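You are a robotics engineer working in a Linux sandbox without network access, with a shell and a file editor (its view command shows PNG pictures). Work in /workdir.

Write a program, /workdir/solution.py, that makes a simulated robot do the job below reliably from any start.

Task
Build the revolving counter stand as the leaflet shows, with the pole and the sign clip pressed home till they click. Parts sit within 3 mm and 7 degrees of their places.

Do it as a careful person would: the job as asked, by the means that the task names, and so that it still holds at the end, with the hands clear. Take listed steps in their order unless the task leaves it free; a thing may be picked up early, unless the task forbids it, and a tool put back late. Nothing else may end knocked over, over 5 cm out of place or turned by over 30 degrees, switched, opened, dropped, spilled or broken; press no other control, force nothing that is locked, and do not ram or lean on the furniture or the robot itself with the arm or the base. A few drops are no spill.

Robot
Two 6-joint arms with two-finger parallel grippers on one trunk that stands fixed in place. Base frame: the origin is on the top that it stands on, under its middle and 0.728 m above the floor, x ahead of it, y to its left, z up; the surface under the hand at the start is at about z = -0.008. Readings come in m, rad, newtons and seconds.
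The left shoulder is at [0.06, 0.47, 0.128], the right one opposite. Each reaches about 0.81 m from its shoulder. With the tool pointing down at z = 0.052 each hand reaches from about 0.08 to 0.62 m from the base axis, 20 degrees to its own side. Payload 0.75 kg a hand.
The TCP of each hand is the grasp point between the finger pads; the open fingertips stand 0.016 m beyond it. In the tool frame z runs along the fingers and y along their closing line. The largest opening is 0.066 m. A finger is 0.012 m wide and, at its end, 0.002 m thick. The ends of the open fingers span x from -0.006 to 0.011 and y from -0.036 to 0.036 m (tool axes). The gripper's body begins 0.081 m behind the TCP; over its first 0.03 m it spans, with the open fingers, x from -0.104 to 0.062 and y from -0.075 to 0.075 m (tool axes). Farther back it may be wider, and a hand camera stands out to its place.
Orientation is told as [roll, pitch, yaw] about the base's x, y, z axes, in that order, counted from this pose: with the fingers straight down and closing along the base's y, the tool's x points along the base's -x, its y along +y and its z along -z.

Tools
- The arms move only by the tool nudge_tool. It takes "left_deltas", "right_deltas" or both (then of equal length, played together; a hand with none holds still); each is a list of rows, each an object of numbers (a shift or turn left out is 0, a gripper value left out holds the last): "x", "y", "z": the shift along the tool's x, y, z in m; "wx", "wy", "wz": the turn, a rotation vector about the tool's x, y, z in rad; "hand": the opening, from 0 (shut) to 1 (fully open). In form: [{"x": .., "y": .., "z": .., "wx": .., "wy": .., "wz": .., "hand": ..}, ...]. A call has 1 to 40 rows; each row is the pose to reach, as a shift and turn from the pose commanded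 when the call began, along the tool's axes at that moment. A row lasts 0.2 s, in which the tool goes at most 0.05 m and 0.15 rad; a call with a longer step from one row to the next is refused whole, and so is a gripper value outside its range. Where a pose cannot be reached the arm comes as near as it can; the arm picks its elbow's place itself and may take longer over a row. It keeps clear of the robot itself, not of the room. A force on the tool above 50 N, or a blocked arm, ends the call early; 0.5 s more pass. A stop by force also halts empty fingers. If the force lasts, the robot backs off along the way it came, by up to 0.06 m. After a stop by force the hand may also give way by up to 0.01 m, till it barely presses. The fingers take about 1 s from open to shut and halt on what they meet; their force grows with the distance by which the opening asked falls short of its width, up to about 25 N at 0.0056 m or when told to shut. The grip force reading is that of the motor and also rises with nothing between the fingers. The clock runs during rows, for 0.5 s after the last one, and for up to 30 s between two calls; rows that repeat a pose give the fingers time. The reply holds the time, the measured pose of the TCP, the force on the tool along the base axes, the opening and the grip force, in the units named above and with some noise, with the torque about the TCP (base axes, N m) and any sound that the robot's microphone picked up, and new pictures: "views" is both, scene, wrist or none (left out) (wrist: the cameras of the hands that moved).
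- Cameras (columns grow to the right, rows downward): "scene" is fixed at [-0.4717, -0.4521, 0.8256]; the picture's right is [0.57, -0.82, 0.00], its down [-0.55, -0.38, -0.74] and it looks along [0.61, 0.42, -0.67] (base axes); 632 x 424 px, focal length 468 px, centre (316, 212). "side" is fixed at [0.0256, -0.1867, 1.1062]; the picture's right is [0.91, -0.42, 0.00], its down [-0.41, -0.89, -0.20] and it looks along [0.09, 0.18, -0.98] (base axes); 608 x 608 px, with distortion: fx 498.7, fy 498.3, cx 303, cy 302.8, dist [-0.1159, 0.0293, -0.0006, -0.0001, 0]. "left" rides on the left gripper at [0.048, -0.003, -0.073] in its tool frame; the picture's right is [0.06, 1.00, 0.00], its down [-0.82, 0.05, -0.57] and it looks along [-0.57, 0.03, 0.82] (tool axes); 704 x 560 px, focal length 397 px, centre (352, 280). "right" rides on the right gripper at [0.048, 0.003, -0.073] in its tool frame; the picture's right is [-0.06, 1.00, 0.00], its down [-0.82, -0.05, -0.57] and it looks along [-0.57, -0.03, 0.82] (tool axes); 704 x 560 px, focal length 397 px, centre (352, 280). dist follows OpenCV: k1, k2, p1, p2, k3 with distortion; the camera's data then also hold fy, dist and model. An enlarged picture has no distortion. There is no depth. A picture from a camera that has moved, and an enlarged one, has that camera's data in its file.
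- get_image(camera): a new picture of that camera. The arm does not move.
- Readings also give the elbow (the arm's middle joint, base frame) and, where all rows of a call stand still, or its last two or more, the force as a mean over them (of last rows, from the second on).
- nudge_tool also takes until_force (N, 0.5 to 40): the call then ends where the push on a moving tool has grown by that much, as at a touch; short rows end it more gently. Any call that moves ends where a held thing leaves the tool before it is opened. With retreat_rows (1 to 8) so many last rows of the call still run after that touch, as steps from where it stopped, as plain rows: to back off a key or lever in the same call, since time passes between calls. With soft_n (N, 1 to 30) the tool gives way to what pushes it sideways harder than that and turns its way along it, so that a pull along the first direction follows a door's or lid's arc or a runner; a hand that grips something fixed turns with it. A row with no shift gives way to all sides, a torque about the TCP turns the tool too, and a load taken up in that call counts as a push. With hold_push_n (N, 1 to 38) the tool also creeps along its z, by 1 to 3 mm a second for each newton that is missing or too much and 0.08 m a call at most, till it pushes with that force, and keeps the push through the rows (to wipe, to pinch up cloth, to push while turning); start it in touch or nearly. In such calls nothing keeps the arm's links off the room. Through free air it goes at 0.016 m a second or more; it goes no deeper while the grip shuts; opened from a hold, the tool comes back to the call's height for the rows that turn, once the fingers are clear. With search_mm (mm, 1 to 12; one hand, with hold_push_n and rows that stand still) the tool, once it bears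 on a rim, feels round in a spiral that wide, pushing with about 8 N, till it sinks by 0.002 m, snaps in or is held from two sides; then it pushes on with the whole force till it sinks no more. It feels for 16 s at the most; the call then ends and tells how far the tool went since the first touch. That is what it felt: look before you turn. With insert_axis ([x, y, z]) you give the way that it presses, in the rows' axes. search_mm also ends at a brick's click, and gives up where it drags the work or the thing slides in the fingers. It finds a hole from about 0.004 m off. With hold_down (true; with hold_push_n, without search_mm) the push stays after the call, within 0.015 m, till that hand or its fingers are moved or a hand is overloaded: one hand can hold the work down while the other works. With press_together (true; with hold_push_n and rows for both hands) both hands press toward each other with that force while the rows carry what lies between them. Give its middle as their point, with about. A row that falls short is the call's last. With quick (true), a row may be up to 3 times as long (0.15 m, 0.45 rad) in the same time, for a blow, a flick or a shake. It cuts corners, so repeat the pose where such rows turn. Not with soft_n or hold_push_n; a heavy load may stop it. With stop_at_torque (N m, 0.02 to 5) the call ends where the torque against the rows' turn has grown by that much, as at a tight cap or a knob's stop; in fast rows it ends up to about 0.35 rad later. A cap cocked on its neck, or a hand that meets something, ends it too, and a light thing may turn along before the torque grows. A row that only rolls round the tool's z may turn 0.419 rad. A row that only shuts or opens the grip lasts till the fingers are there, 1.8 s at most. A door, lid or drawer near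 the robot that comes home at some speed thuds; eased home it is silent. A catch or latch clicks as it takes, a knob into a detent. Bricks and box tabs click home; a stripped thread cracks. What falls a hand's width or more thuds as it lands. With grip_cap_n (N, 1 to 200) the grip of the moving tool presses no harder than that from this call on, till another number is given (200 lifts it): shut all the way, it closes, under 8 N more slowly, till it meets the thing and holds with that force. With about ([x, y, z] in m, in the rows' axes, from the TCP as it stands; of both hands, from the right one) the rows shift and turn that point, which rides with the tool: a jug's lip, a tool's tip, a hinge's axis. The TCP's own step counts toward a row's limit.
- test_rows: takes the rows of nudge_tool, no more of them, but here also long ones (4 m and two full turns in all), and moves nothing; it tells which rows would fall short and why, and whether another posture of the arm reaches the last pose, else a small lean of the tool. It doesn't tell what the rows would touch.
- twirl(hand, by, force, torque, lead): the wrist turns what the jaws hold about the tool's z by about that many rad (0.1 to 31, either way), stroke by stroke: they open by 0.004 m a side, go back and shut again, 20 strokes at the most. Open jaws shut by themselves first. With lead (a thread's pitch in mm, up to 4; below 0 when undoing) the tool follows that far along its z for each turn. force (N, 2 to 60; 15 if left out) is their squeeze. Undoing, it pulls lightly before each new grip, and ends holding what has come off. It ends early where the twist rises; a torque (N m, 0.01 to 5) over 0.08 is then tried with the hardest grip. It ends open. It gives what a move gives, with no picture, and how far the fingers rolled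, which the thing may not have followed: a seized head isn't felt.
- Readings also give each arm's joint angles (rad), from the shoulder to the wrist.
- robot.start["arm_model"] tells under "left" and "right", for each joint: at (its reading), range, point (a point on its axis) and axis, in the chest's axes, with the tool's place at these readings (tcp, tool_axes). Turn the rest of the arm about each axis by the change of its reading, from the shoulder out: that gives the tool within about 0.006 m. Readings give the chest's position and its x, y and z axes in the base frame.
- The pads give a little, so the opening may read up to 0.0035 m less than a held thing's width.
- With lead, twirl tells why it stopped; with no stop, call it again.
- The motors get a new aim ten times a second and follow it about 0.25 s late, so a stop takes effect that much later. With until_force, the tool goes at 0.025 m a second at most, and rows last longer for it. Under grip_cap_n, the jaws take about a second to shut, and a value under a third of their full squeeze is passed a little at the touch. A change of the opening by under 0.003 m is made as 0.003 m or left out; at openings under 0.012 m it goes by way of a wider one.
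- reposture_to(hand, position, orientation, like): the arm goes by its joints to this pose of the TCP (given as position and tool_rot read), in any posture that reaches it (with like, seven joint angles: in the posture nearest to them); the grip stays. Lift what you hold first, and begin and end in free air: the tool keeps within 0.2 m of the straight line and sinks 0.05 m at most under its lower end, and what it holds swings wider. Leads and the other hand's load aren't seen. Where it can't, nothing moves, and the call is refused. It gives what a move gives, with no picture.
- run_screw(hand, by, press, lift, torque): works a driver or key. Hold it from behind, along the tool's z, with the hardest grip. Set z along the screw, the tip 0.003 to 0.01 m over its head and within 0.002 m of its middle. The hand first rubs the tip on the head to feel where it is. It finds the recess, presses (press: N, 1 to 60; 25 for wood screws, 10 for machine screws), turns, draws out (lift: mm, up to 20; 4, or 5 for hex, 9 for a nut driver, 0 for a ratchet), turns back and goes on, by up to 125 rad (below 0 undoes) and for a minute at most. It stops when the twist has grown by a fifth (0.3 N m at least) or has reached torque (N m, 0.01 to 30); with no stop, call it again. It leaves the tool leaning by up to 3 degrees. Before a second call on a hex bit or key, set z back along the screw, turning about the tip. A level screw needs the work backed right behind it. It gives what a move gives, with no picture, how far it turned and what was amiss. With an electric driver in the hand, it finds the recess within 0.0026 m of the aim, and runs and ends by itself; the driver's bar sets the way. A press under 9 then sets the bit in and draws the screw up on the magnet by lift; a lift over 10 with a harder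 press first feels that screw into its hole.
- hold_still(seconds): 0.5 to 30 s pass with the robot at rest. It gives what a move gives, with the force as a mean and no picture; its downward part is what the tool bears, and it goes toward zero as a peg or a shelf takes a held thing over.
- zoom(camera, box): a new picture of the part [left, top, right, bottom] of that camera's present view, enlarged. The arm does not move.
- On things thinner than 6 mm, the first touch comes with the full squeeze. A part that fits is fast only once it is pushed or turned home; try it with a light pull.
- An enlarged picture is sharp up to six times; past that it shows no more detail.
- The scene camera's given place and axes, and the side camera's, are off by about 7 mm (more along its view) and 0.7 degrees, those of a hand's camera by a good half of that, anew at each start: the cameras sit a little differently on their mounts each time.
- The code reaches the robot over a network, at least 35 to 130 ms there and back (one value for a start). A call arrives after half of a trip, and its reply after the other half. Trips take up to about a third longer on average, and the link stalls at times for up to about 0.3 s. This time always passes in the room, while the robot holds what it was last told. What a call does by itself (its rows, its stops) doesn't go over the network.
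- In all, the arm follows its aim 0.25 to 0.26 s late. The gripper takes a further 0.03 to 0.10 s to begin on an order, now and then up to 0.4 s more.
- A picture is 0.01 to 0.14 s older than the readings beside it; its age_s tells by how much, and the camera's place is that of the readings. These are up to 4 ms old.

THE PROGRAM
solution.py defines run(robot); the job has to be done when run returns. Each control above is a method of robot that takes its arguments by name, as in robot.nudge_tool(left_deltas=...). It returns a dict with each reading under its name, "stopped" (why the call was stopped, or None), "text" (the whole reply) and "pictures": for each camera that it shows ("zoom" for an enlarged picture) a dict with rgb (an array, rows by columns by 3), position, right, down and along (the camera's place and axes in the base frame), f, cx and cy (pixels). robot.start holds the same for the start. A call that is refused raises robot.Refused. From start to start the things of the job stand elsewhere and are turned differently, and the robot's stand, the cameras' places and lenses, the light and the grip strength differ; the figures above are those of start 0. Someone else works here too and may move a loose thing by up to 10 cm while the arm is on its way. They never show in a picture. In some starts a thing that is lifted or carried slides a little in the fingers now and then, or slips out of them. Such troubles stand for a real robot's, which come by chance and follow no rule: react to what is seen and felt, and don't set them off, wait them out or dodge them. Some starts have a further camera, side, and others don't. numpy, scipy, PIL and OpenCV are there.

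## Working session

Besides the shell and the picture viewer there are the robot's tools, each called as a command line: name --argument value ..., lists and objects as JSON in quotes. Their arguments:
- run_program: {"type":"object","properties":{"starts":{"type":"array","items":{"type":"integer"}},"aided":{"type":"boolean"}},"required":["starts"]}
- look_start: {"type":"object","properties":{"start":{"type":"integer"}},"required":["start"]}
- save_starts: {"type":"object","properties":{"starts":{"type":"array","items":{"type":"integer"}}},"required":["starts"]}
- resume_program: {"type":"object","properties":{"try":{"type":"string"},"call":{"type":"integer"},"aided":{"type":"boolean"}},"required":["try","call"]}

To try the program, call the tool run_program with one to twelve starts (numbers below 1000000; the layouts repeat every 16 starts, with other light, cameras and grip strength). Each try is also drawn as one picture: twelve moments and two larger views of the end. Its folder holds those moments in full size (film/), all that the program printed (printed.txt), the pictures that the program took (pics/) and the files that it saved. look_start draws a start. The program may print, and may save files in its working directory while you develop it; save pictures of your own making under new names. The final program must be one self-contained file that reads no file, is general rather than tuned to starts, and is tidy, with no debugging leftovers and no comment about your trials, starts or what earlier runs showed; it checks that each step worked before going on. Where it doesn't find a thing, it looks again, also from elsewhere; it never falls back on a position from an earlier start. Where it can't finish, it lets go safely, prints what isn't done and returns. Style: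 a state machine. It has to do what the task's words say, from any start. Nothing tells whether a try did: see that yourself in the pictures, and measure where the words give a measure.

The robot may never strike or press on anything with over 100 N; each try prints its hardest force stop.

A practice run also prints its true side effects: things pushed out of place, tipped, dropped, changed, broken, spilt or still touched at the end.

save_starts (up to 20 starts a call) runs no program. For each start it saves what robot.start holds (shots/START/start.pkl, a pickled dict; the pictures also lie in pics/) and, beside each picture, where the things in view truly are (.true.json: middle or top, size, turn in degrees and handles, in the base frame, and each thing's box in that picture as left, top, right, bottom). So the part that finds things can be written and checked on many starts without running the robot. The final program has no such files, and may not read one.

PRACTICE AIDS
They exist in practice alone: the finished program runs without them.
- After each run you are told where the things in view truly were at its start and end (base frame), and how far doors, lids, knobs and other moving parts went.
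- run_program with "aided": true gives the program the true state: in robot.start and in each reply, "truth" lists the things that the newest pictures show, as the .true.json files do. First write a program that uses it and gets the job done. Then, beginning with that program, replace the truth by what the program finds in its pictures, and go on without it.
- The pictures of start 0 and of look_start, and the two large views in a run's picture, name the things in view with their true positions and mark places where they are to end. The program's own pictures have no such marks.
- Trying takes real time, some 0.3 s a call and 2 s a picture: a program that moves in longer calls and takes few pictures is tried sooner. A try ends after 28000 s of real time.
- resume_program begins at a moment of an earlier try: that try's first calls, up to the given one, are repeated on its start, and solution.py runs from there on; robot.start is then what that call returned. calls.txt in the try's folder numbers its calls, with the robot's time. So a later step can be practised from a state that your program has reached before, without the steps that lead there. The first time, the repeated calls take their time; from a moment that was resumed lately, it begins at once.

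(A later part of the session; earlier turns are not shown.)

```bash
cd /workdir/dev; ls; wc -l src/*; cat src/s00_head.py src/s10_shape.py src/s20_parts.py
```

```text
__pycache__
a1.py
a2.py
a3.py
a4.py
a5.py
a6.py
base0.py
build.py
c1.py
c2.py
cal_left.pkl
debug.py
dims.py
e1.py
e2.py
e3.py
e4.py
e5.py
f1.py
f2.py
f3.py
f4.py
f5.py
final.py
g1.py
g2.py
g3.py
kin.py
lg.sh
m.png
m2.png
mont.py
rall.sh
replay.py
rp
scan.py
sheet.py
sheet_scene.png
sheet_side.png
src
t1.py
  106 src/s00_head.py
  128 src/s10_shape.py
  147 src/s20_parts.py
  210 src/s30_vision.py
   81 src/s40_chain.py
  103 src/s50_belief.py
  203 src/s55_arm.py
   82 src/s60_plan.py
  297 src/s65_scene.py
   51 src/s68_grips.py
  313 src/s70_job.py
 1721 total
"""Build the revolving counter stand: pole, bearing ring, hub, four hooks, sign clip and sign card."""

import cv2
import numpy as np
from scipy.spatial.transform import Rotation

MM = 0.001
DEG = np.pi / 180
EX, EY, EZ = np.eye(3)
TOOL_DOWN = np.diag([-1.0, 1.0, -1.0])


# ---------------------------------------------------------------- geometry

def unit(v):
    return v / (np.linalg.norm(v, axis=-1, keepdims=True) + 1e-12)


def rot(vector):
    return cv2.Rodrigues(np.asarray(vector, float))[0]


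def rotvec(matrix):
    return Rotation.from_matrix(matrix).as_rotvec()


def frame(rotation=None, position=(0, 0, 0)):
    pose = np.eye(4)
    if rotation is not None:
        pose[:3, :3] = rotation
    pose[:3, 3] = position
    return pose


def upright(position, yaw=0.0):
    return frame(rot(EZ * yaw), position)


def inv(pose):
    return frame(pose[:3, :3].T, -pose[:3, :3].T @ pose[:3, 3])


def apply(pose, points):
    return np.asarray(points) @ pose[:3, :3].T + pose[:3, 3]


def shifted(pose, shift):
    return frame(pose[:3, :3], pose[:3, 3] + shift)


def stepped(pose, step):
    """The pose shifted by step[:3] and turned about its own origin by step[3:], both in the parent's axes."""
    return frame(rot(step[3:6]) @ pose[:3, :3], pose[:3, 3] + step[:3])


def gap(pose, origin):
    """The step that takes origin to pose."""
    return np.r_[pose[:3, 3] - origin[:3, 3], rotvec(pose[:3, :3] @ origin[:3, :3].T)]


def wrap(angle, period=2 * np.pi):
    return (angle + period / 2) % period - period / 2


def heading(vector):
    return float(np.arctan2(vector[1], vector[0]))


def flat(angle):
    return np.array([np.cos(angle), np.sin(angle), 0.0])


def angle_between(a, b):
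    return float(np.arctan2(np.linalg.norm(np.cross(a, b)), np.dot(a, b)))


def turn_onto(a, b):
    """The smallest rotation that takes direction a to direction b."""
    return rot(unit(np.cross(a, b)) * angle_between(a, b))


def tool_axes(azimuth, tilt):
    """Fingers closing level, pointing down and leaning by tilt toward the azimuth."""
    return rot(EZ * azimuth) @ rot(-EY * tilt) @ TOOL_DOWN


def spread(shift, turn):
    """A covariance of a step from its standard deviations in millimetres and degrees."""
    return np.diag(np.r_[np.ones(3) * shift * MM, np.ones(3) * turn * DEG] ** 2)


def turned_spread(cov, rotation):
    both = np.kron(np.eye(2), rotation)
    return both @ cov @ both.T


def carried_spread(cov, offset):
    """The covariance of the step at an offset from the point that it is given for."""
    lever = np.eye(6)
    lever[:3, 3:] = np.cross(np.eye(3), offset).T
    return lever @ cov @ lever.T


def gauge(axes, shift, turn):
    """The matrix that measures a step in units of tolerances, given in millimetres and degrees along the axes."""
    return np.kron(np.eye(2), axes.T) / np.r_[np.ones(3) * shift * MM, np.ones(3) * turn * DEG][:, None]


# ---------------------------------------------------------------- shapes as edge models

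PLAIN, RED, WHITE, DARK, YELLOW, WOOD, METAL = range(7)


class Shape:
    """Sampled edges with rounded corners, and the convex solids that can hide them. Built in millimetres."""

    def __init__(self):
        self.samples = np.zeros((0, 16))
        self.solids, self.screens = [], []

    def add(self, centres, tangent, first, second, radius, side, colour, weight):
        block = np.zeros((len(centres), 16))
        block[:, 0:3], block[:, 3:6], block[:, 6:9], block[:, 9:12] = centres * MM, tangent, first, second
        block[:, 12:] = radius * MM, side, colour, weight
        self.samples = np.vstack([self.samples, block])

    @staticmethod
    def stations(a, b, pitch):
        a, b = np.array(a, float), np.array(b, float)
        count = max(2, int(np.linalg.norm(b - a) / pitch))
        return a + np.outer((np.arange(count) + 0.5) / count, b - a), unit(b - a)

    def edge(self, a, b, first, second, fillet, colour, pitch=2.0, weight=1.0):
        """A straight edge between two faces with the given outward normals."""
        centres, tangent = self.stations(a, b, pitch)
        centres = centres - fillet * (first + second) / (1 + first @ second)
        self.add(centres, tangent, first, second, fillet, 0, colour, weight)

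    def circle(self, radius, z, first, second, fillet, colour, count=36, weight=1.0):
        """A round edge about z between two faces whose normals are given as (outward, upward)."""
        angle = (np.arange(count) + 0.5) * 2 * np.pi / count
        out = np.c_[np.cos(angle), np.sin(angle), np.zeros(count)]
        first, second = unit(out * first[0] + EZ * first[1]), unit(out * second[0] + EZ * second[1])
        centres = out * radius + EZ * z - fillet * (first + second) / (1 + first[0] @ second[0])
        self.add(centres, np.cross(EZ, out), first, second, fillet, 0, colour, weight)

    def rod(self, a, b, radius, colour, pitch=2.0, weight=1.0):
        centres, tangent = self.stations(a, b, pitch)
        for side in (-1, 1):
            self.add(centres, tangent, 0, 0, radius, side, colour, weight)
        self.prism(a, b, radius)

    def prism(self, a, b, radius):
        a, b = np.array(a, float), np.array(b, float)
        axis = unit(b - a)
        across = unit(np.cross(axis, [0.3, 0.9, 0.1]))
        normals = np.array([rot(axis * k * np.pi / 6) @ across for k in range(12)])
        offsets = np.r_[normals @ a + radius * 0.96 - 0.15, axis @ b - 0.25, -axis @ a - 0.25]
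        self.solids.append((np.vstack([normals, axis, -axis]), offsets * MM))

    def block(self, low, high, inset=0.0):
        self.solids.append((np.vstack([np.eye(3), -np.eye(3)]), (np.r_[high, -np.array(low, float)] - inset) * MM))

    def box(self, low, high, fillet, colour, pitch=2.0, skip=(), weight=1.0):
        """A box; skip names faces, as (axis, sign), whose edges do not show."""
        bounds = {-1: np.array(low, float), 1: np.array(high, float)}
        for k in range(3):
            i, j = (k + 1) % 3, (k + 2) % 3
            for si in (-1, 1):
                for sj in (-1, 1):
                    if (i, si) in skip or (j, sj) in skip:
                        continue
                    a = np.zeros(3)
                    a[i], a[j] = bounds[si][i], bounds[sj][j]
                    b = a.copy()
                    a[k], b[k] = low[k] + fillet, high[k] - fillet
                    if b[k] - a[k] > 2.0:
                        self.edge(a, b, np.eye(3)[i] * si, np.eye(3)[j] * sj, fillet, colour, pitch, weight)
        self.block(low, high, 0.2 + 0.35 * fillet)

    def mouth(self, low, high, z, fillet, colour, pitch=2.0):
        """The rim of a rectangular hole in a face that looks up."""
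        (x0, y0), (x1, y1) = low, high
        for a, b, inward in (((x0, y0 + 1), (x0, y1 - 1), EX), ((x1, y0 + 1), (x1, y1 - 1), -EX),
                             ((x0 + 1, y0), (x1 - 1, y0), EY), ((x0 + 1, y1), (x1 - 1, y1), -EY)):
            self.edge((*a, z), (*b, z), EZ, inward, fillet, colour, pitch)

    def join(self, other, pose=np.eye(4)):
        """Add another shape at a pose whose position is in metres at nominal size."""
        block = other.samples.copy()
        block[:, 0:3] = apply(pose, block[:, 0:3])
        for k in (3, 6, 9):
            block[:, k:k + 3] = block[:, k:k + 3] @ pose[:3, :3].T
        self.samples = np.vstack([self.samples, block])
        self.solids += moved_solids(other.solids, pose)
        return self

    def outline(self, eye):
        """Points, tangents and outward normals of the edges seen from eye, which are on, and which are rims."""
        s = self.samples
        centre, tangent, first, second, radius, side = s[:, :3], s[:, 3:6], s[:, 6:9], s[:, 9:12], s[:, 12], s[:, 13]
        ray = centre - eye
        square = ray - tangent * np.sum(ray * tangent, 1, keepdims=True)
        sine = np.minimum(radius / (np.linalg.norm(square, axis=1) + 1e-9), 0.9)[:, None]
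        square = unit(square)
        across = np.cross(tangent, square)
        sign = np.where(side != 0, side, np.sign(np.sum(across * (first + second), 1)))[:, None]
        grazing = sign * across * np.sqrt(1 - sine ** 2) - sine * square
        facing = np.c_[-np.sum(first * square, 1), -np.sum(second * square, 1)]
        rim = (side != 0) | (facing.min(1) < 0.08)
        on = ((side != 0) | (facing.max(1) > 0.02)) & (np.abs(np.sum(unit(ray) * tangent, 1)) < 0.985)
        normal = np.where(rim[:, None], grazing, unit(first + second))
        return centre + normal * radius[:, None], tangent, normal, on, rim


def moved_solids(solids, pose, scale=1.0):
    result = []
    for normals, offsets in solids:
        normals = normals @ pose[:3, :3].T
        result.append((normals, offsets * scale + normals @ pose[:3, 3]))
    return result


def hidden(points, eye, solids):
    """Which points have one of the convex solids between them and the eye."""
    result = np.zeros(len(points), bool)
    for normals, offsets in solids:
        room = offsets - points @ normals.T
        rate = (eye - points) @ normals.T
        reach = room / np.where(np.abs(rate) < 1e-12, 1e-12, rate)
        enter = np.where(rate < 0, reach, 0).max(1)
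        leave = np.where(rate >= 0, reach, 1).min(1)
        result |= np.maximum(enter, 0) < np.minimum(leave, 1)
    return result


# ---------------------------------------------------------------- the parts, in millimetres at nominal size

UP, DOWN, OUT, IN = (0, 1), (0, -1), (1, 0), (-1, 0)
BOSS_TOP, SPIGOT, SHOULDER, POLE_TOP = 50.0, 32.0, 170.0, 250.0
RING_HEIGHT, HUB_HEIGHT, POCKET, TANG = 12.0, 26.0, 21.2, 17.8
CLIP_BORE, SLOT_FLOOR, CLIP_TOP, CARD_HEIGHT = 17.0, 22.4, 37.2, 65.8


def foot_shape():
    shape = Shape()
    shape.circle(85, 11, (0.2, 1), OUT, 2, DARK, 72)
    shape.circle(85, 0, DOWN, OUT, 0, DARK, 72)
    shape.prism((0, 0, 0), (0, 0, 11), 85)
    shape.circle(9.1, BOSS_TOP, UP, IN, 0, PLAIN, 48)
    shape.circle(17.2, BOSS_TOP, UP, OUT, 1.2, PLAIN, 36, 0.6)
    shape.circle(17.3, 28, OUT, (0.3, 1), 0, PLAIN, 36, 0.4)
    shape.rod((0, 0, 28), (0, 0, BOSS_TOP), 17.2, PLAIN)
    return shape


def pole_shape():
    shape = Shape()
    shape.rod((0, 0, 2.5), (0, 0, SPIGOT), 8, METAL)
    shape.rod((0, 0, SPIGOT), (0, 0, SHOULDER), 10, PLAIN, 5, 0.5)
    shape.rod((0, 0, SHOULDER), (0, 0, POLE_TOP - 2.5), 7, PLAIN, 3, 0.7)
    shape.circle(8, 2.2, (1, -0.8), OUT, 0, METAL, 36)
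    shape.circle(10, SPIGOT, DOWN, OUT, 0, METAL, 36, 0.5)
    shape.circle(10, SHOULDER, UP, OUT, 0, PLAIN, 36)
    shape.circle(5.2, POLE_TOP, UP, (1, 0.6), 0, PLAIN, 36)
    return shape


def ring_shape():
    shape = Shape()
    shape.circle(16, RING_HEIGHT, UP, OUT, 0, WHITE)
    shape.circle(16, 0, DOWN, OUT, 0, WHITE)
    shape.circle(7.45, RING_HEIGHT, UP, IN, 0, WHITE, 24)
    shape.rod((0, 0, 0), (0, 0, RING_HEIGHT), 16, WHITE)
    return shape


def hub_shape():
    shape, pocket = Shape(), Shape()
    shape.circle(7.45, HUB_HEIGHT, UP, IN, 0, RED, 24)
    shape.prism((0, 0, 0), (0, 0, HUB_HEIGHT), 15)
    pocket.box((12, -10.4, 0), (28.5, 10.4, HUB_HEIGHT), 0.75, RED, skip=[(0, -1)])
    pocket.mouth((16.8, -7.43), (25.55, 7.43), HUB_HEIGHT, 0.75, RED)
    for k in range(4):
        shape.join(pocket, upright((0, 0, 0), k * np.pi / 2))
    return shape


def hook_shape():
    shape, cap = Shape(), Shape()
    bend, tip = np.array([79, 0, 9.4]), np.array([90.2, 0, 19.4])
    shape.box((-7.05, -9, 0), (7.05, 9, 18), 1.5, DARK)
    shape.box((-3.95, -6.95, -TANG), (3.95, 6.95, 0), 0.9, DARK, skip=[(2, 1)])
    shape.rod((8, 0, 9.4), bend - 2 * EX, 2.22, WHITE, 3)
    shape.rod(bend + 2 * unit(tip - bend), tip, 2.22, WHITE, 1.5)
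    cap.circle(2.22, 0, UP, OUT, 0, WHITE, 12)
    return shape.join(cap, frame(turn_onto(EZ, tip - bend), tip * MM))


def clip_shape():
    shape = Shape()
    shape.circle(12.42, 20.3, UP, OUT, 1.5, RED)
    shape.circle(12.42, 0, DOWN, OUT, 0, RED)
    shape.circle(8.3, 0, DOWN, (-1, -1), 0, RED)
    shape.rod((0, 0, 0), (0, 0, 20.3), 12.42, RED)
    shape.box((-22, -5.5, 19.6), (22, 5.5, CLIP_TOP), 0.8, RED, skip=[(2, 1)])
    shape.solids.pop()
    shape.block((-22, -5.5, 19.6), (22, 5.5, SLOT_FLOOR), 0.45)
    for low, high in ((1.52, 5.5), (-5.5, -1.52)):
        cheek = Shape()
        cheek.box((-22, low, SLOT_FLOOR), (22, high, CLIP_TOP), 0.8, RED, skip=[(2, -1)])
        cheek.samples = cheek.samples[(np.abs(cheek.samples[:, 5]) < 0.5) | (np.abs(cheek.samples[:, 1]) < 3.5 * MM)]
        shape.join(cheek)
    return shape


def card_shape():
    shape = Shape()
    shape.box((-55, -1.26, 0), (55, 1.26, CARD_HEIGHT), 0.1, YELLOW, 3)
    for side in (-1, 1):
        shape.edge((-53, side * 1.26, 58), (53, side * 1.26, 58), EY * side, EY * side, 0, YELLOW, 3)
    return shape


def block_shape():
    shape = Shape()
    shape.box((-24, -24, 0), (24, 24, 35), 0.8, WOOD)
    return shape


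def finger_shape(opening):
    """The edges of both fingers that the hand's own camera sees against the room, and the fingers' bulk."""
    shape = Shape()
    for side in (-1, 1):
        inner = opening / MM / 2 + 0.15

        def corner(near, outer, back):
            return np.array([8.38 + 0.205 * back if near else -1.52 - 0.352 * back,
                             side * (inner + (1.84 + 0.425 * back if outer else 0.095 * back)), 16 - back])

        faces = np.array([[0, -side, -0.095], [0, side, 0.425], [1, 0, 0.205], [-1, 0, 0.352], [0, 0, 1]])
        inward, outward, near, far, _ = unit(faces)
        shape.edge(corner(1, 1, 0.5), corner(1, 1, 30), near, outward, 0, DARK, 1)
        shape.edge(corner(0, 0, 0.5), corner(0, 0, 40), far, inward, 0, DARK, 1.5)
        shape.edge(corner(0, 0, 0), corner(1, 0, 0), EZ, inward, 0, DARK, 0.7)
        shape.screens.append((faces, (np.sum(faces * [corner(0, 0, 0), corner(0, 1, 0), corner(1, 0, 0),
                                                      corner(0, 0, 0), corner(0, 0, 0)], 1) + 0.8) * MM))
        carrier = Shape()
        carrier.block((-25, min(side * (inner + 9), side * (inner + 75)), -90),
                      (19, max(side * (inner + 9), side * (inner + 75)), -38))
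        shape.screens += carrier.solids
    return shape


class Kind:
    """What is known of one sort of thing.

    paint, mark: the colour to look for, and the point in the middle of that colour
    period: the turn about its z after which it looks the same, 0 for any turn
    bulk: rounded boxes that enclose it, as (centre, half sizes, radius)
    """

    def __init__(self, name, shape, paint, mark, period, bulk):
        self.name, self.shape, self.paint, self.mark, self.period = name, shape, paint, np.array(mark) * MM, period
        self.bulk = [(np.array(centre) * MM, np.array(half) * MM, radius * MM) for centre, half, radius in bulk]
        self.size = np.linalg.norm(np.ptp(shape.samples[:, :3], axis=0))


FOOT = Kind("foot", foot_shape(), DARK, (0, 0, 18), 0,
            [((0, 0, 0), (72, 30, 0), 14), ((0, 0, 0), (30, 72, 0), 14), ((0, 0, 0), (55, 55, 0), 14),
             ((0, 0, 12), (25, 25, 0), 14), ((0, 0, 30), (0, 0, 8), 19)])
POLE = Kind("pole", pole_shape(), PLAIN, (0, 0, 125), 0, [((0, 0, 125), (0, 0, 116), 10)])
RING = Kind("bearing ring", ring_shape(), WHITE, (0, 0, 9), 0, [((0, 0, 6), (9, 9, 0), 7)])
HUB = Kind("hub", hub_shape(), RED, (0, 0, 18), np.pi / 2,
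           [((0, 0, 13), (25, 7, 9), 4), ((0, 0, 13), (7, 25, 9), 4)])
HOOK = Kind("hook", hook_shape(), WHITE, (49, 0, 10), 2 * np.pi,
            [((0, 0, 0), (3, 5, 14), 4), ((43, 0, 9.4), (36, 0, 0), 3), ((85, 0, 15), (3, 0, 3), 4)])
CLIP = Kind("sign clip", clip_shape(), RED, (0, 0, 24), np.pi,
            [((0, 0, 10), (5, 5, 3), 8), ((0, 0, 28), (18, 1, 5), 5)])
CARD = Kind("sign card", card_shape(), YELLOW, (0, 0, 36), np.pi, [((0, 0, 33), (53, 0, 31), 2.5)])
BLOCK = Kind("pole's block", block_shape(), WOOD, (0, 0, 27), np.pi / 2, [((0, 0, 17), (23, 23, 17), 2)])
```

```bash
cd /workdir/dev; cat src/s30_vision.py src/s40_chain.py src/s50_belief.py
```

```text
# ---------------------------------------------------------------- fitting shapes to pictures

def ramp(x, low, high):
    return np.clip((x - low) / (high - low), 0, 1)


def colour_fit(rgb):
    """How well colours agree with each of the paints, from 0 to 1, along a new last axis."""
    r, g, b = rgb[..., 0] + 8, rgb[..., 1] + 8, rgb[..., 2] + 8
    top = np.maximum(np.maximum(r, g), b)
    low = np.minimum(np.minimum(r, g), b)
    return np.stack([np.ones_like(r),
                     ramp(r / g, 1.35, 1.8),
                     ramp(top, 50, 110) * ramp(low / top, 0.55, 0.75),
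                     ramp(-top, -170, -115) * ramp(low / top, 0.5, 0.7),
                     ramp(g / b, 1.5, 2.1) * ramp(g / r, 0.5, 0.62),
                     ramp(r / b, 1.15, 1.45) * ramp(g / r, 0.5, 0.6) * ramp(r / g, 0.95, 1.05),
                     ramp(top, 45, 75)], -1)


class View:
    """A picture and its lens; pose is the camera's place as the robot reads it."""

    def __init__(self, picture):
        self.rgb = picture["rgb"]
        self.focal = np.array([picture["f"], picture.get("fy", picture["f"])], float)
        self.centre = np.array([picture["cx"], picture["cy"]], float) - 0.5
        self.dist = picture.get("dist")
        u, _, v = np.linalg.svd(np.array([picture["right"], picture["down"], picture["along"]], float).T)
        self.pose = frame(u @ v, picture["position"])
        self.size = np.array(self.rgb.shape[1::-1])
        self.smooth = cv2.GaussianBlur(self.rgb.astype(np.float32), (0, 0), 0.8)

    def project(self, points):
        xy = points[..., :2] / np.maximum(points[..., 2:], 1e-4)
        if self.dist is not None:
            r2 = np.minimum(np.sum(xy ** 2, -1, keepdims=True), 1.5)
            xy = xy * (1 + self.dist[0] * r2 + self.dist[1] * r2 ** 2)
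        return xy * self.focal + self.centre

    def ray(self, pixel):
        seen = (np.asarray(pixel, float) - self.centre) / self.focal
        xy = seen
        for _ in range(5 if self.dist is not None else 0):
            r2 = np.sum(xy ** 2, -1, keepdims=True)
            xy = seen / (1 + self.dist[0] * r2 + self.dist[1] * r2 ** 2)
        return np.concatenate([xy, np.ones(xy.shape[:-1] + (1,))], -1)

    def holds(self, pixels, margin=4):
        return np.all((pixels > margin) & (pixels < self.size - 1 - margin), -1)

    def sample(self, pixels, image=None):
        grid = pixels.reshape(len(pixels), -1, 2).astype(np.float32)
        image = self.smooth if image is None else image
        values = cv2.remap(image, grid[..., 0], grid[..., 1], cv2.INTER_LINEAR, borderMode=cv2.BORDER_REPLICATE)
        return values.reshape(pixels.shape[:-1] + (-1,))


class Trace:
    """The visible edge samples of a shape at a pose in the camera's frame, and how they move with that pose."""

    def __init__(self, view, shape, pose, scale, blockers=()):
        eye = inv(pose)[:3, 3] / scale
        points, tangent, normal, on, rim = shape.outline(eye)
        placed = apply(pose, points * scale)
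        on &= placed[:, 2] > 0.02
        index = np.flatnonzero(on)
        index = index[~hidden(points[index], eye, shape.solids)]
        self.unhidden = len(index)
        index = index[view.holds(view.project(placed[index]))]
        index = index[~hidden(placed[index], np.zeros(3), blockers)]
        self.index, self.points, self.rim = index, placed[index], rim[index]
        self.colour, self.weight = shape.samples[index, 14].astype(int), shape.samples[index, 15]
        self.pixels = view.project(self.points)
        along = unit(view.project(self.points + tangent[index] @ pose[:3, :3].T * 1e-5) - self.pixels)
        outward = view.project(self.points + normal[index] @ pose[:3, :3].T * 1e-5) - self.pixels
        across = np.c_[-along[:, 1], along[:, 0]]
        self.along = along
        self.across = across * np.where(np.sum(across * outward, 1) < 0, -1, 1)[:, None]
        shift = np.stack([view.project(self.points + axis * 1e-6) - self.pixels for axis in np.eye(3)], -1) / 1e-6
        self.motion = np.concatenate([shift, np.cross((self.points - pose[:3, 3])[:, None], shift)], -1)
        self.slope = np.einsum("ni,nij->nj", self.across, self.motion)
        self.pixel_size = self.points[:, 2] / view.focal[0]
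        self.blur = np.hypot(0.45, np.where(self.rim, 0.03 * MM, 0.03 * MM + 0.35 * shape.samples[index, 12])
                             / self.pixel_size)

    def edges(self, view, reach):
        """The offsets of the few best edges across each sample within reach pixels, their strengths and merits."""
        steps = np.arange(-reach - 3, reach + 4)
        span = np.clip(0.45 * MM / self.pixel_size, 0.7, 3.0)[:, None, None] * np.arange(-2, 3)[:, None]
        grid = (self.pixels[:, None, None] + steps[:, None, None] * self.across[:, None, None]
                + (span * self.along[:, None])[:, None])
        profile = view.sample(grid).mean(2)
        paint = np.take_along_axis(colour_fit(profile), self.colour[:, None, None], 2)[..., 0]
        level = np.log(profile + 25)
        change = level[:, 2:] - level[:, :-2]
        grey = change.mean(2)
        strength = np.sqrt(grey ** 2 + 2.0 * np.sum((change - grey[..., None]) ** 2, 2))
        left, middle, right = strength[:, 1:-3], strength[:, 2:-2], strength[:, 3:-1]
        peak = (middle >= left) & (middle > right) & view.holds(grid[:, 3:-3, 2], 1)
        fine = 0.5 * (left - right) / np.minimum(left - 2 * middle + right, -1e-9)
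        inside = np.maximum(paint[:, :-6], paint[:, 1:-5])
        value = np.where(peak, middle * (0.25 + 0.75 * inside), 0)
        best = np.argsort(-value, 1)[:, :5]
        offset = np.take_along_axis(steps[3:-3] + np.clip(fine, -0.5, 0.5), best, 1)
        sure = peak * ramp(middle, 0.5 * EDGE_FLOOR, 2.5 * EDGE_FLOOR) * (0.4 + 0.6 * ramp(inside, 0, 0.6))
        return offset, np.take_along_axis(value, best, 1), np.take_along_axis(sure, best, 1)


class Fit:
    """A pose in the camera's frame, what the edges alone tell about it, and the share of the edges that were found."""

    def __init__(self, pose, scale):
        self.pose, self.scale = pose, scale
        self.info = self.pull = None
        self.share, self.count, self.unhidden = 0.0, 0, 0


EDGE_FLOOR = 0.035


def refine(view, shape, pose, scale, prior, prior_cov, screens, windows):
    """Draw the shape's edges onto the picture's edges, in ever narrower windows (pixels)."""
    prior_info, fit = np.linalg.inv(prior_cov), Fit(pose, scale)
    for window in windows:
        trace = Trace(view, shape, fit.pose, scale, screens)
        if len(trace.index) < 8:
            return Fit(pose, scale)
        width = np.maximum(window, 2.2 * trace.blur)
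        offset, value, sure = trace.edges(view, int(2.5 * width.max()) + 1)
        start, step = gap(fit.pose, prior), np.zeros(6)
        for narrowing in (1.0, 1.0, 0.8, 0.6, 0.5):
            miss = offset - (trace.slope @ step)[:, None]
            scope = np.maximum(width * narrowing, 2.0 * trace.blur)
            near = np.exp(-0.5 * (miss / scope[:, None]) ** 2)
            pick = np.argmax(np.sqrt(value) * near, 1)[:, None]
            miss, near, found = (np.take_along_axis(a, pick, 1)[:, 0] for a in (miss, near, sure))
            trust = trace.weight * found * near / (trace.blur ** 2 + (0.25 * scope) ** 2)
            info, pull = trace.slope.T @ (trace.slope * trust[:, None]), trace.slope.T @ (trust * miss)
            change = np.linalg.solve(info + prior_info, pull - prior_info @ (start + step))
            step += change
        agree = found * np.exp(-0.5 * (miss / (2.2 * trace.blur)) ** 2)
        fit.pose, fit.info, fit.pull = stepped(fit.pose, step), info, pull - info @ change
        fit.share, fit.count, fit.unhidden = agree @ trace.weight / trace.weight.sum(), len(agree), trace.unhidden
    return fit


def edge_maps(view, shrink):
    """Edge strength by direction, and the fit of the paints, in a picture shrunk by a factor."""
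    small = cv2.resize(view.smooth, None, fx=1 / shrink, fy=1 / shrink, interpolation=cv2.INTER_AREA)
    level = np.log(small + 25)
    grey = level.mean(2, keepdims=True)
    level = np.concatenate([grey, 1.4 * (level - grey)], 2)
    dx, dy = cv2.Sobel(level, cv2.CV_32F, 1, 0, scale=0.25), cv2.Sobel(level, cv2.CV_32F, 0, 1, scale=0.25)
    xx, yy, xy = np.sum(dx * dx, 2), np.sum(dy * dy, 2), np.sum(dx * dy, 2)
    direction = 0.5 * np.arctan2(2 * xy, xx - yy)
    strength = (xx + yy) / (xx + yy + (2.5 * EDGE_FLOOR) ** 2)
    maps = [cv2.GaussianBlur(strength * np.maximum(np.cos(2 * direction - k * np.pi / 4), 0) ** 2, (0, 0), 0.9)
            for k in range(8)]
    return np.array(maps), np.moveaxis(colour_fit(small), -1, 0)


def overlay_score(trace, chosen, pixels, maps, shrink):
    """How well the chosen samples overlie edges of their direction and colour, for each set of their places."""
    (edges, paints), across = maps, trace.across[chosen]
    weight = trace.weight[chosen] * np.where(trace.rim[chosen], 1, 0.6)
    bins = np.round(np.arctan2(across[:, 1], across[:, 0]) * 8 / np.pi).astype(int) % 8
    spots, limit = (pixels + 0.5) / shrink - 0.5, np.array(edges.shape[:0:-1]) - 1
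    at = np.clip(np.round(spots).astype(int), 0, limit)
    inner = np.clip(np.round(spots - 1.2 * across).astype(int), 0, limit)
    value = edges[bins, at[..., 1], at[..., 0]] * (0.3 + 0.7 * paints[trace.colour[chosen], inner[..., 1], inner[..., 0]])
    return value @ weight / weight.sum()


def search(view, shape, guess, scale, cov, screens):
    """The few poses around a guess at which the shape's edges best overlie the picture's, and how coarsely."""
    trace = Trace(view, shape, guess, scale, screens)
    if len(trace.index) < 8:
        return [], 1
    root = np.linalg.cholesky(cov)
    chosen = np.unique(np.linspace(0, len(trace.index) - 1, 120).astype(int))
    motion = trace.motion[chosen] @ root
    effect = np.einsum("nij,nik->jk", motion, motion) / len(chosen)
    shrink = float(np.clip(np.sqrt(np.trace(effect) / 2) / 5, 1, max(1, np.ptp(trace.pixels, axis=0).max() / 45)))
    maps = edge_maps(view, shrink)
    sizes, axes = np.linalg.eigh(effect / shrink ** 2)
    sizes = np.sqrt(np.maximum(sizes, 1e-9))
    random = np.random.default_rng(1)
    draws = np.vstack([np.zeros(6), 1.3 * random.standard_normal((4000, 6))])
    for width, count in ((2.0, 40), (1.2, 24), (0.7, 12), (0.4, 8), (0, 3)):
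        pixels = trace.pixels[chosen] + (draws @ motion.reshape(-1, 6).T).reshape(len(draws), -1, 2)
        scores = overlay_score(trace, chosen, pixels, maps, shrink) - 0.002 * np.sum(draws ** 2, 1)
        pool, leaders = draws[np.argsort(-scores)[:600]], []
        while len(pool) and len(leaders) < count:
            leaders.append(pool[0])
            pool = pool[np.linalg.norm((pool - pool[0]) @ axes * sizes, axis=1) > 2.0]
        leaders = np.array(leaders)
        jitter = random.standard_normal((len(leaders), 1500 // count, 6)) * np.minimum(width / sizes, 0.7)
        draws = np.vstack([leaders, (leaders[:, None] + jitter @ axes.T).reshape(-1, 6)])
    return [stepped(guess, root @ draw) for draw in leaders], shrink


def locate(view, shape, guess, scale, cov, screens=()):
    """Search around the guess, and refine the best finds."""
    poses, shrink = search(view, shape, guess, scale, cov, screens)
    windows = [w for w in (2.5 * shrink, 1.5 * shrink, shrink) if w > 2] + [2, 1.5]
    fits = [refine(view, shape, pose, scale, guess, cov, screens, windows) for pose in poses + [guess]]
    return max(fits, key=lambda fit: fit.share - 0.004 * gap(fit.pose, guess) @ np.linalg.solve(cov, gap(fit.pose, guess)))


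# ---------------------------------------------------------------- kinematics

def spin(axis, angles):
    """Rotations about the y (1) or z (2) axis, for any array of angles."""
    i, j = (axis + 1) % 3, (axis + 2) % 3
    result = np.zeros(np.shape(angles) + (3, 3))
    result[..., axis, axis] = 1
    result[..., i, i] = result[..., j, j] = np.cos(angles)
    result[..., j, i] = np.sin(angles)
    result[..., i, j] = -result[..., j, i]
    return result


class Chain:
    """An arm with a turning base, shoulder, elbow and three-axis wrist; stretched straight up at zero angles."""

    AXES = (2, 1, 1, 2, 1, 2)

    def __init__(self, start, side):
        model = start["arm_model"][side]
        self.slots = [k for k, axis in enumerate(model["axis"]) if np.any(axis)]
        axis, point, at, limits = (np.array(model[key])[self.slots] for key in ("axis", "point", "at", "range"))
        forearm, hand = point[4] - point[2], np.array(model["tcp"]) - point[4]
        self.signs = np.sign([axis[0] @ EZ, 1, 1, axis[3] @ forearm, 1, axis[5] @ hand])
        self.low, self.high = np.sort(limits * self.signs[:, None], 1).T
        self.shoulder = point[1] + np.round(start["chest position"], 3)
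        self.upper = (spin(2, self.signs[0] * at[0]) @ spin(1, at[1])).T @ (point[2] - point[1]) * [1, 0, 1]
        self.forearm, self.hand = np.linalg.norm(forearm), np.linalg.norm(hand)

    def links(self, q):
        """The axes of the six links, and the elbow, the wrist and the TCP; q may be an array of postures."""
        axes = [spin(2, q[..., 0])]
        for k in range(1, 6):
            axes.append(axes[-1] @ spin(self.AXES[k], q[..., k]))
        elbow = self.shoulder + axes[1] @ self.upper
        wrist = elbow + axes[2][..., 2] * self.forearm
        return axes, elbow, wrist, wrist + axes[5][..., 2] * self.hand

    def pose(self, q):
        axes, _, _, tcp = self.links(q)
        return frame(axes[5], tcp)

    def joints(self, q):
        """The direction of each joint's axis and a point on it."""
        axes, elbow, wrist, _ = self.links(q)
        return (np.array([a[:, k] for a, k in zip(axes, self.AXES)]),
                np.array([self.shoulder, self.shoulder, elbow, wrist, wrist, wrist]))

    def jacobian(self, q, point):
        axes, origins = self.joints(q)
        return np.vstack([np.cross(axes, point - origins).T, axes.T])

    def weight_torque(self, q):
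        """Roughly the torque of the arm's own weight about each joint."""
        axes, origins = self.joints(q)
        centres = ((origins[1] + origins[2]) / 2, (origins[2] + origins[3]) / 2, origins[3] + 0.35 * self.hand * axes[5])
        torque = np.zeros(6)
        for centre, weight, joints in zip(centres, (8.0, 8.0, 11.0), (2, 3, 5)):
            torque[:joints] += np.sum(np.cross(centre - origins, -weight * EZ) * axes, 1)[:joints]
        return torque

    def solve(self, pose):
        """The elbow-up posture for a tool pose, or None where the wrist is out of reach."""
        wrist = pose[:3, 3] - pose[:3, 2] * self.hand - self.shoulder
        upper, span = np.linalg.norm(self.upper), np.linalg.norm(wrist)
        bend = (span ** 2 - upper ** 2 - self.forearm ** 2) / (2 * upper * self.forearm)
        if abs(bend) > 1:
            return None
        bend, offset = np.arccos(bend), np.arctan2(self.upper[0], self.upper[2])
        lean = np.arctan2(np.hypot(*wrist[:2]), wrist[2]) - np.arctan2(self.forearm * np.sin(bend),
                                                                      upper + self.forearm * np.cos(bend))
        q = np.array([heading(wrist), lean - offset, bend + offset, 0, 0, 0])
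        rest = (spin(2, q[0]) @ spin(1, q[1] + q[2])).T @ pose[:3, :3]
        q[3:] = heading(rest[:, 2]), np.arccos(np.clip(rest[2, 2], -1, 1)), np.arctan2(rest[2, 1], -rest[2, 0])
        return q

    def slack(self, q):
        """The least angle left to a joint's stop, a stretched elbow or a straight wrist."""
        return min((q - self.low).min(), (self.high - q).min(), q[2] - 0.55, q[4] - 0.2)


# ---------------------------------------------------------------- what the robot believes

class Belief:
    """One Kalman filter over the things' poses, their common scale, the joints' errors and the cameras' mounts."""

    def __init__(self):
        self.cov, self.members = np.zeros((1, 1)) + 0.05 ** 2, []
        self.scale = 1.0

    def enrol(self, member, size):
        count = len(self.cov)
        self.cov = np.pad(self.cov, (0, size))
        self.members.append(member)
        return slice(count, count + size)

    def reset(self, slot, cov):
        self.cov[slot, :] = self.cov[:, slot] = 0
        self.cov[slot, slot] = cov

    def relation(self, node, other):
        """The node's pose in the frame of another, and how that pose changes with the state."""
        pose, base = node.pose, other.pose
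        slope = np.kron(np.eye(2), base[:3, :3].T) @ (node.motion(pose[:3, 3]) - other.motion(pose[:3, 3]))
        return inv(base) @ pose, slope

    def doubt(self, node, other):
        slope = self.relation(node, other)[1]
        return slope @ self.cov @ slope.T

    def expected(self, node, camera, scale):
        """Where a shape drawn at the given scale would seem to be; the fingers have no kind and no scale."""
        pose, slope = self.relation(node, camera)
        if node.kind:
            pose[:3, 3] *= scale / self.scale
            slope[:3, 0] -= pose[:3, 3]
        return pose, slope

    def weigh(self, node, camera, fit):
        """A fit as information and pull, tempered by what a model of edges cannot know."""
        pose, slope = self.expected(node, camera, fit.scale)
        ray, distance = unit(pose[:3, 3]), np.linalg.norm(pose[:3, 3])
        floor = spread(0.05 + 0.6 * distance, 0.25)
        floor[:3, :3] += np.outer(ray, ray) * (0.004 * distance) ** 2
        temper = np.linalg.inv(6 * np.eye(6) + fit.info @ floor)
        return slope, temper @ fit.info, temper @ (fit.info @ gap(fit.pose, pose) + fit.pull)

    def surprise(self, node, camera, fit):
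        """About how many standard deviations the fit lies from what was expected."""
        slope, info, pull = self.weigh(node, camera, fit)
        cov = slope @ self.cov @ slope.T
        miss = np.linalg.solve(np.eye(6) + info @ cov, pull)
        return float(np.sqrt(max(miss @ cov @ miss, 0)))

    def update(self, node, camera, fit):
        prior, total = self.cov, np.zeros(len(self.cov))
        for _ in range(3):
            slope, info, pull = self.weigh(node, camera, fit)
            gain = prior @ slope.T @ np.linalg.inv(np.eye(6) + info @ slope @ prior @ slope.T)
            change = gain @ (pull + info @ slope @ total) - total
            total += change
            self.scale *= 1 + change[0]
            for member in self.members:
                member.correct(change[member.slot])
        cov = prior - gain @ info @ slope @ prior
        self.cov = (cov + cov.T) / 2


class Node:
    """A pose, estimated relative to what carries it; slack tells how it may have stirred there unseen."""

    def __init__(self, belief, kind, parent, local, cov, slack=None):
        self.belief, self.kind, self.slot = belief, kind, belief.enrol(self, 6)
        self.attach(parent, local, cov, slack)

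    def attach(self, parent, local, cov, slack=None):
        self.parent, self.local, self.slack, self.home = parent, local, cov if slack is None else slack, False
        self.belief.reset(self.slot, cov)

    def lineage(self):
        """This thing and the things that bear it."""
        return [self] + (self.parent.lineage() if self.parent.kind else [])

    def loosen(self, times=1.0):
        self.belief.cov[self.slot, self.slot] += self.slack * times ** 2

    def correct(self, change):
        self.local = stepped(self.local, change)

    @property
    def pose(self):
        return self.local if self.parent is None else self.parent.pose @ self.local

    def motion(self, point):
        """How a point that rides on this node moves, and how the node turns, with the filter's state."""
        if self.parent is None:
            slope, axes = np.zeros((6, len(self.belief.cov))), np.eye(3)
        else:
            slope, axes = self.parent.motion(point), self.parent.pose[:3, :3]
        slope[:, self.slot] = np.block([[axes, np.cross(axes.T, point - self.pose[:3, 3]).T],
                                        [np.zeros((3, 3)), axes]])
        return slope
```

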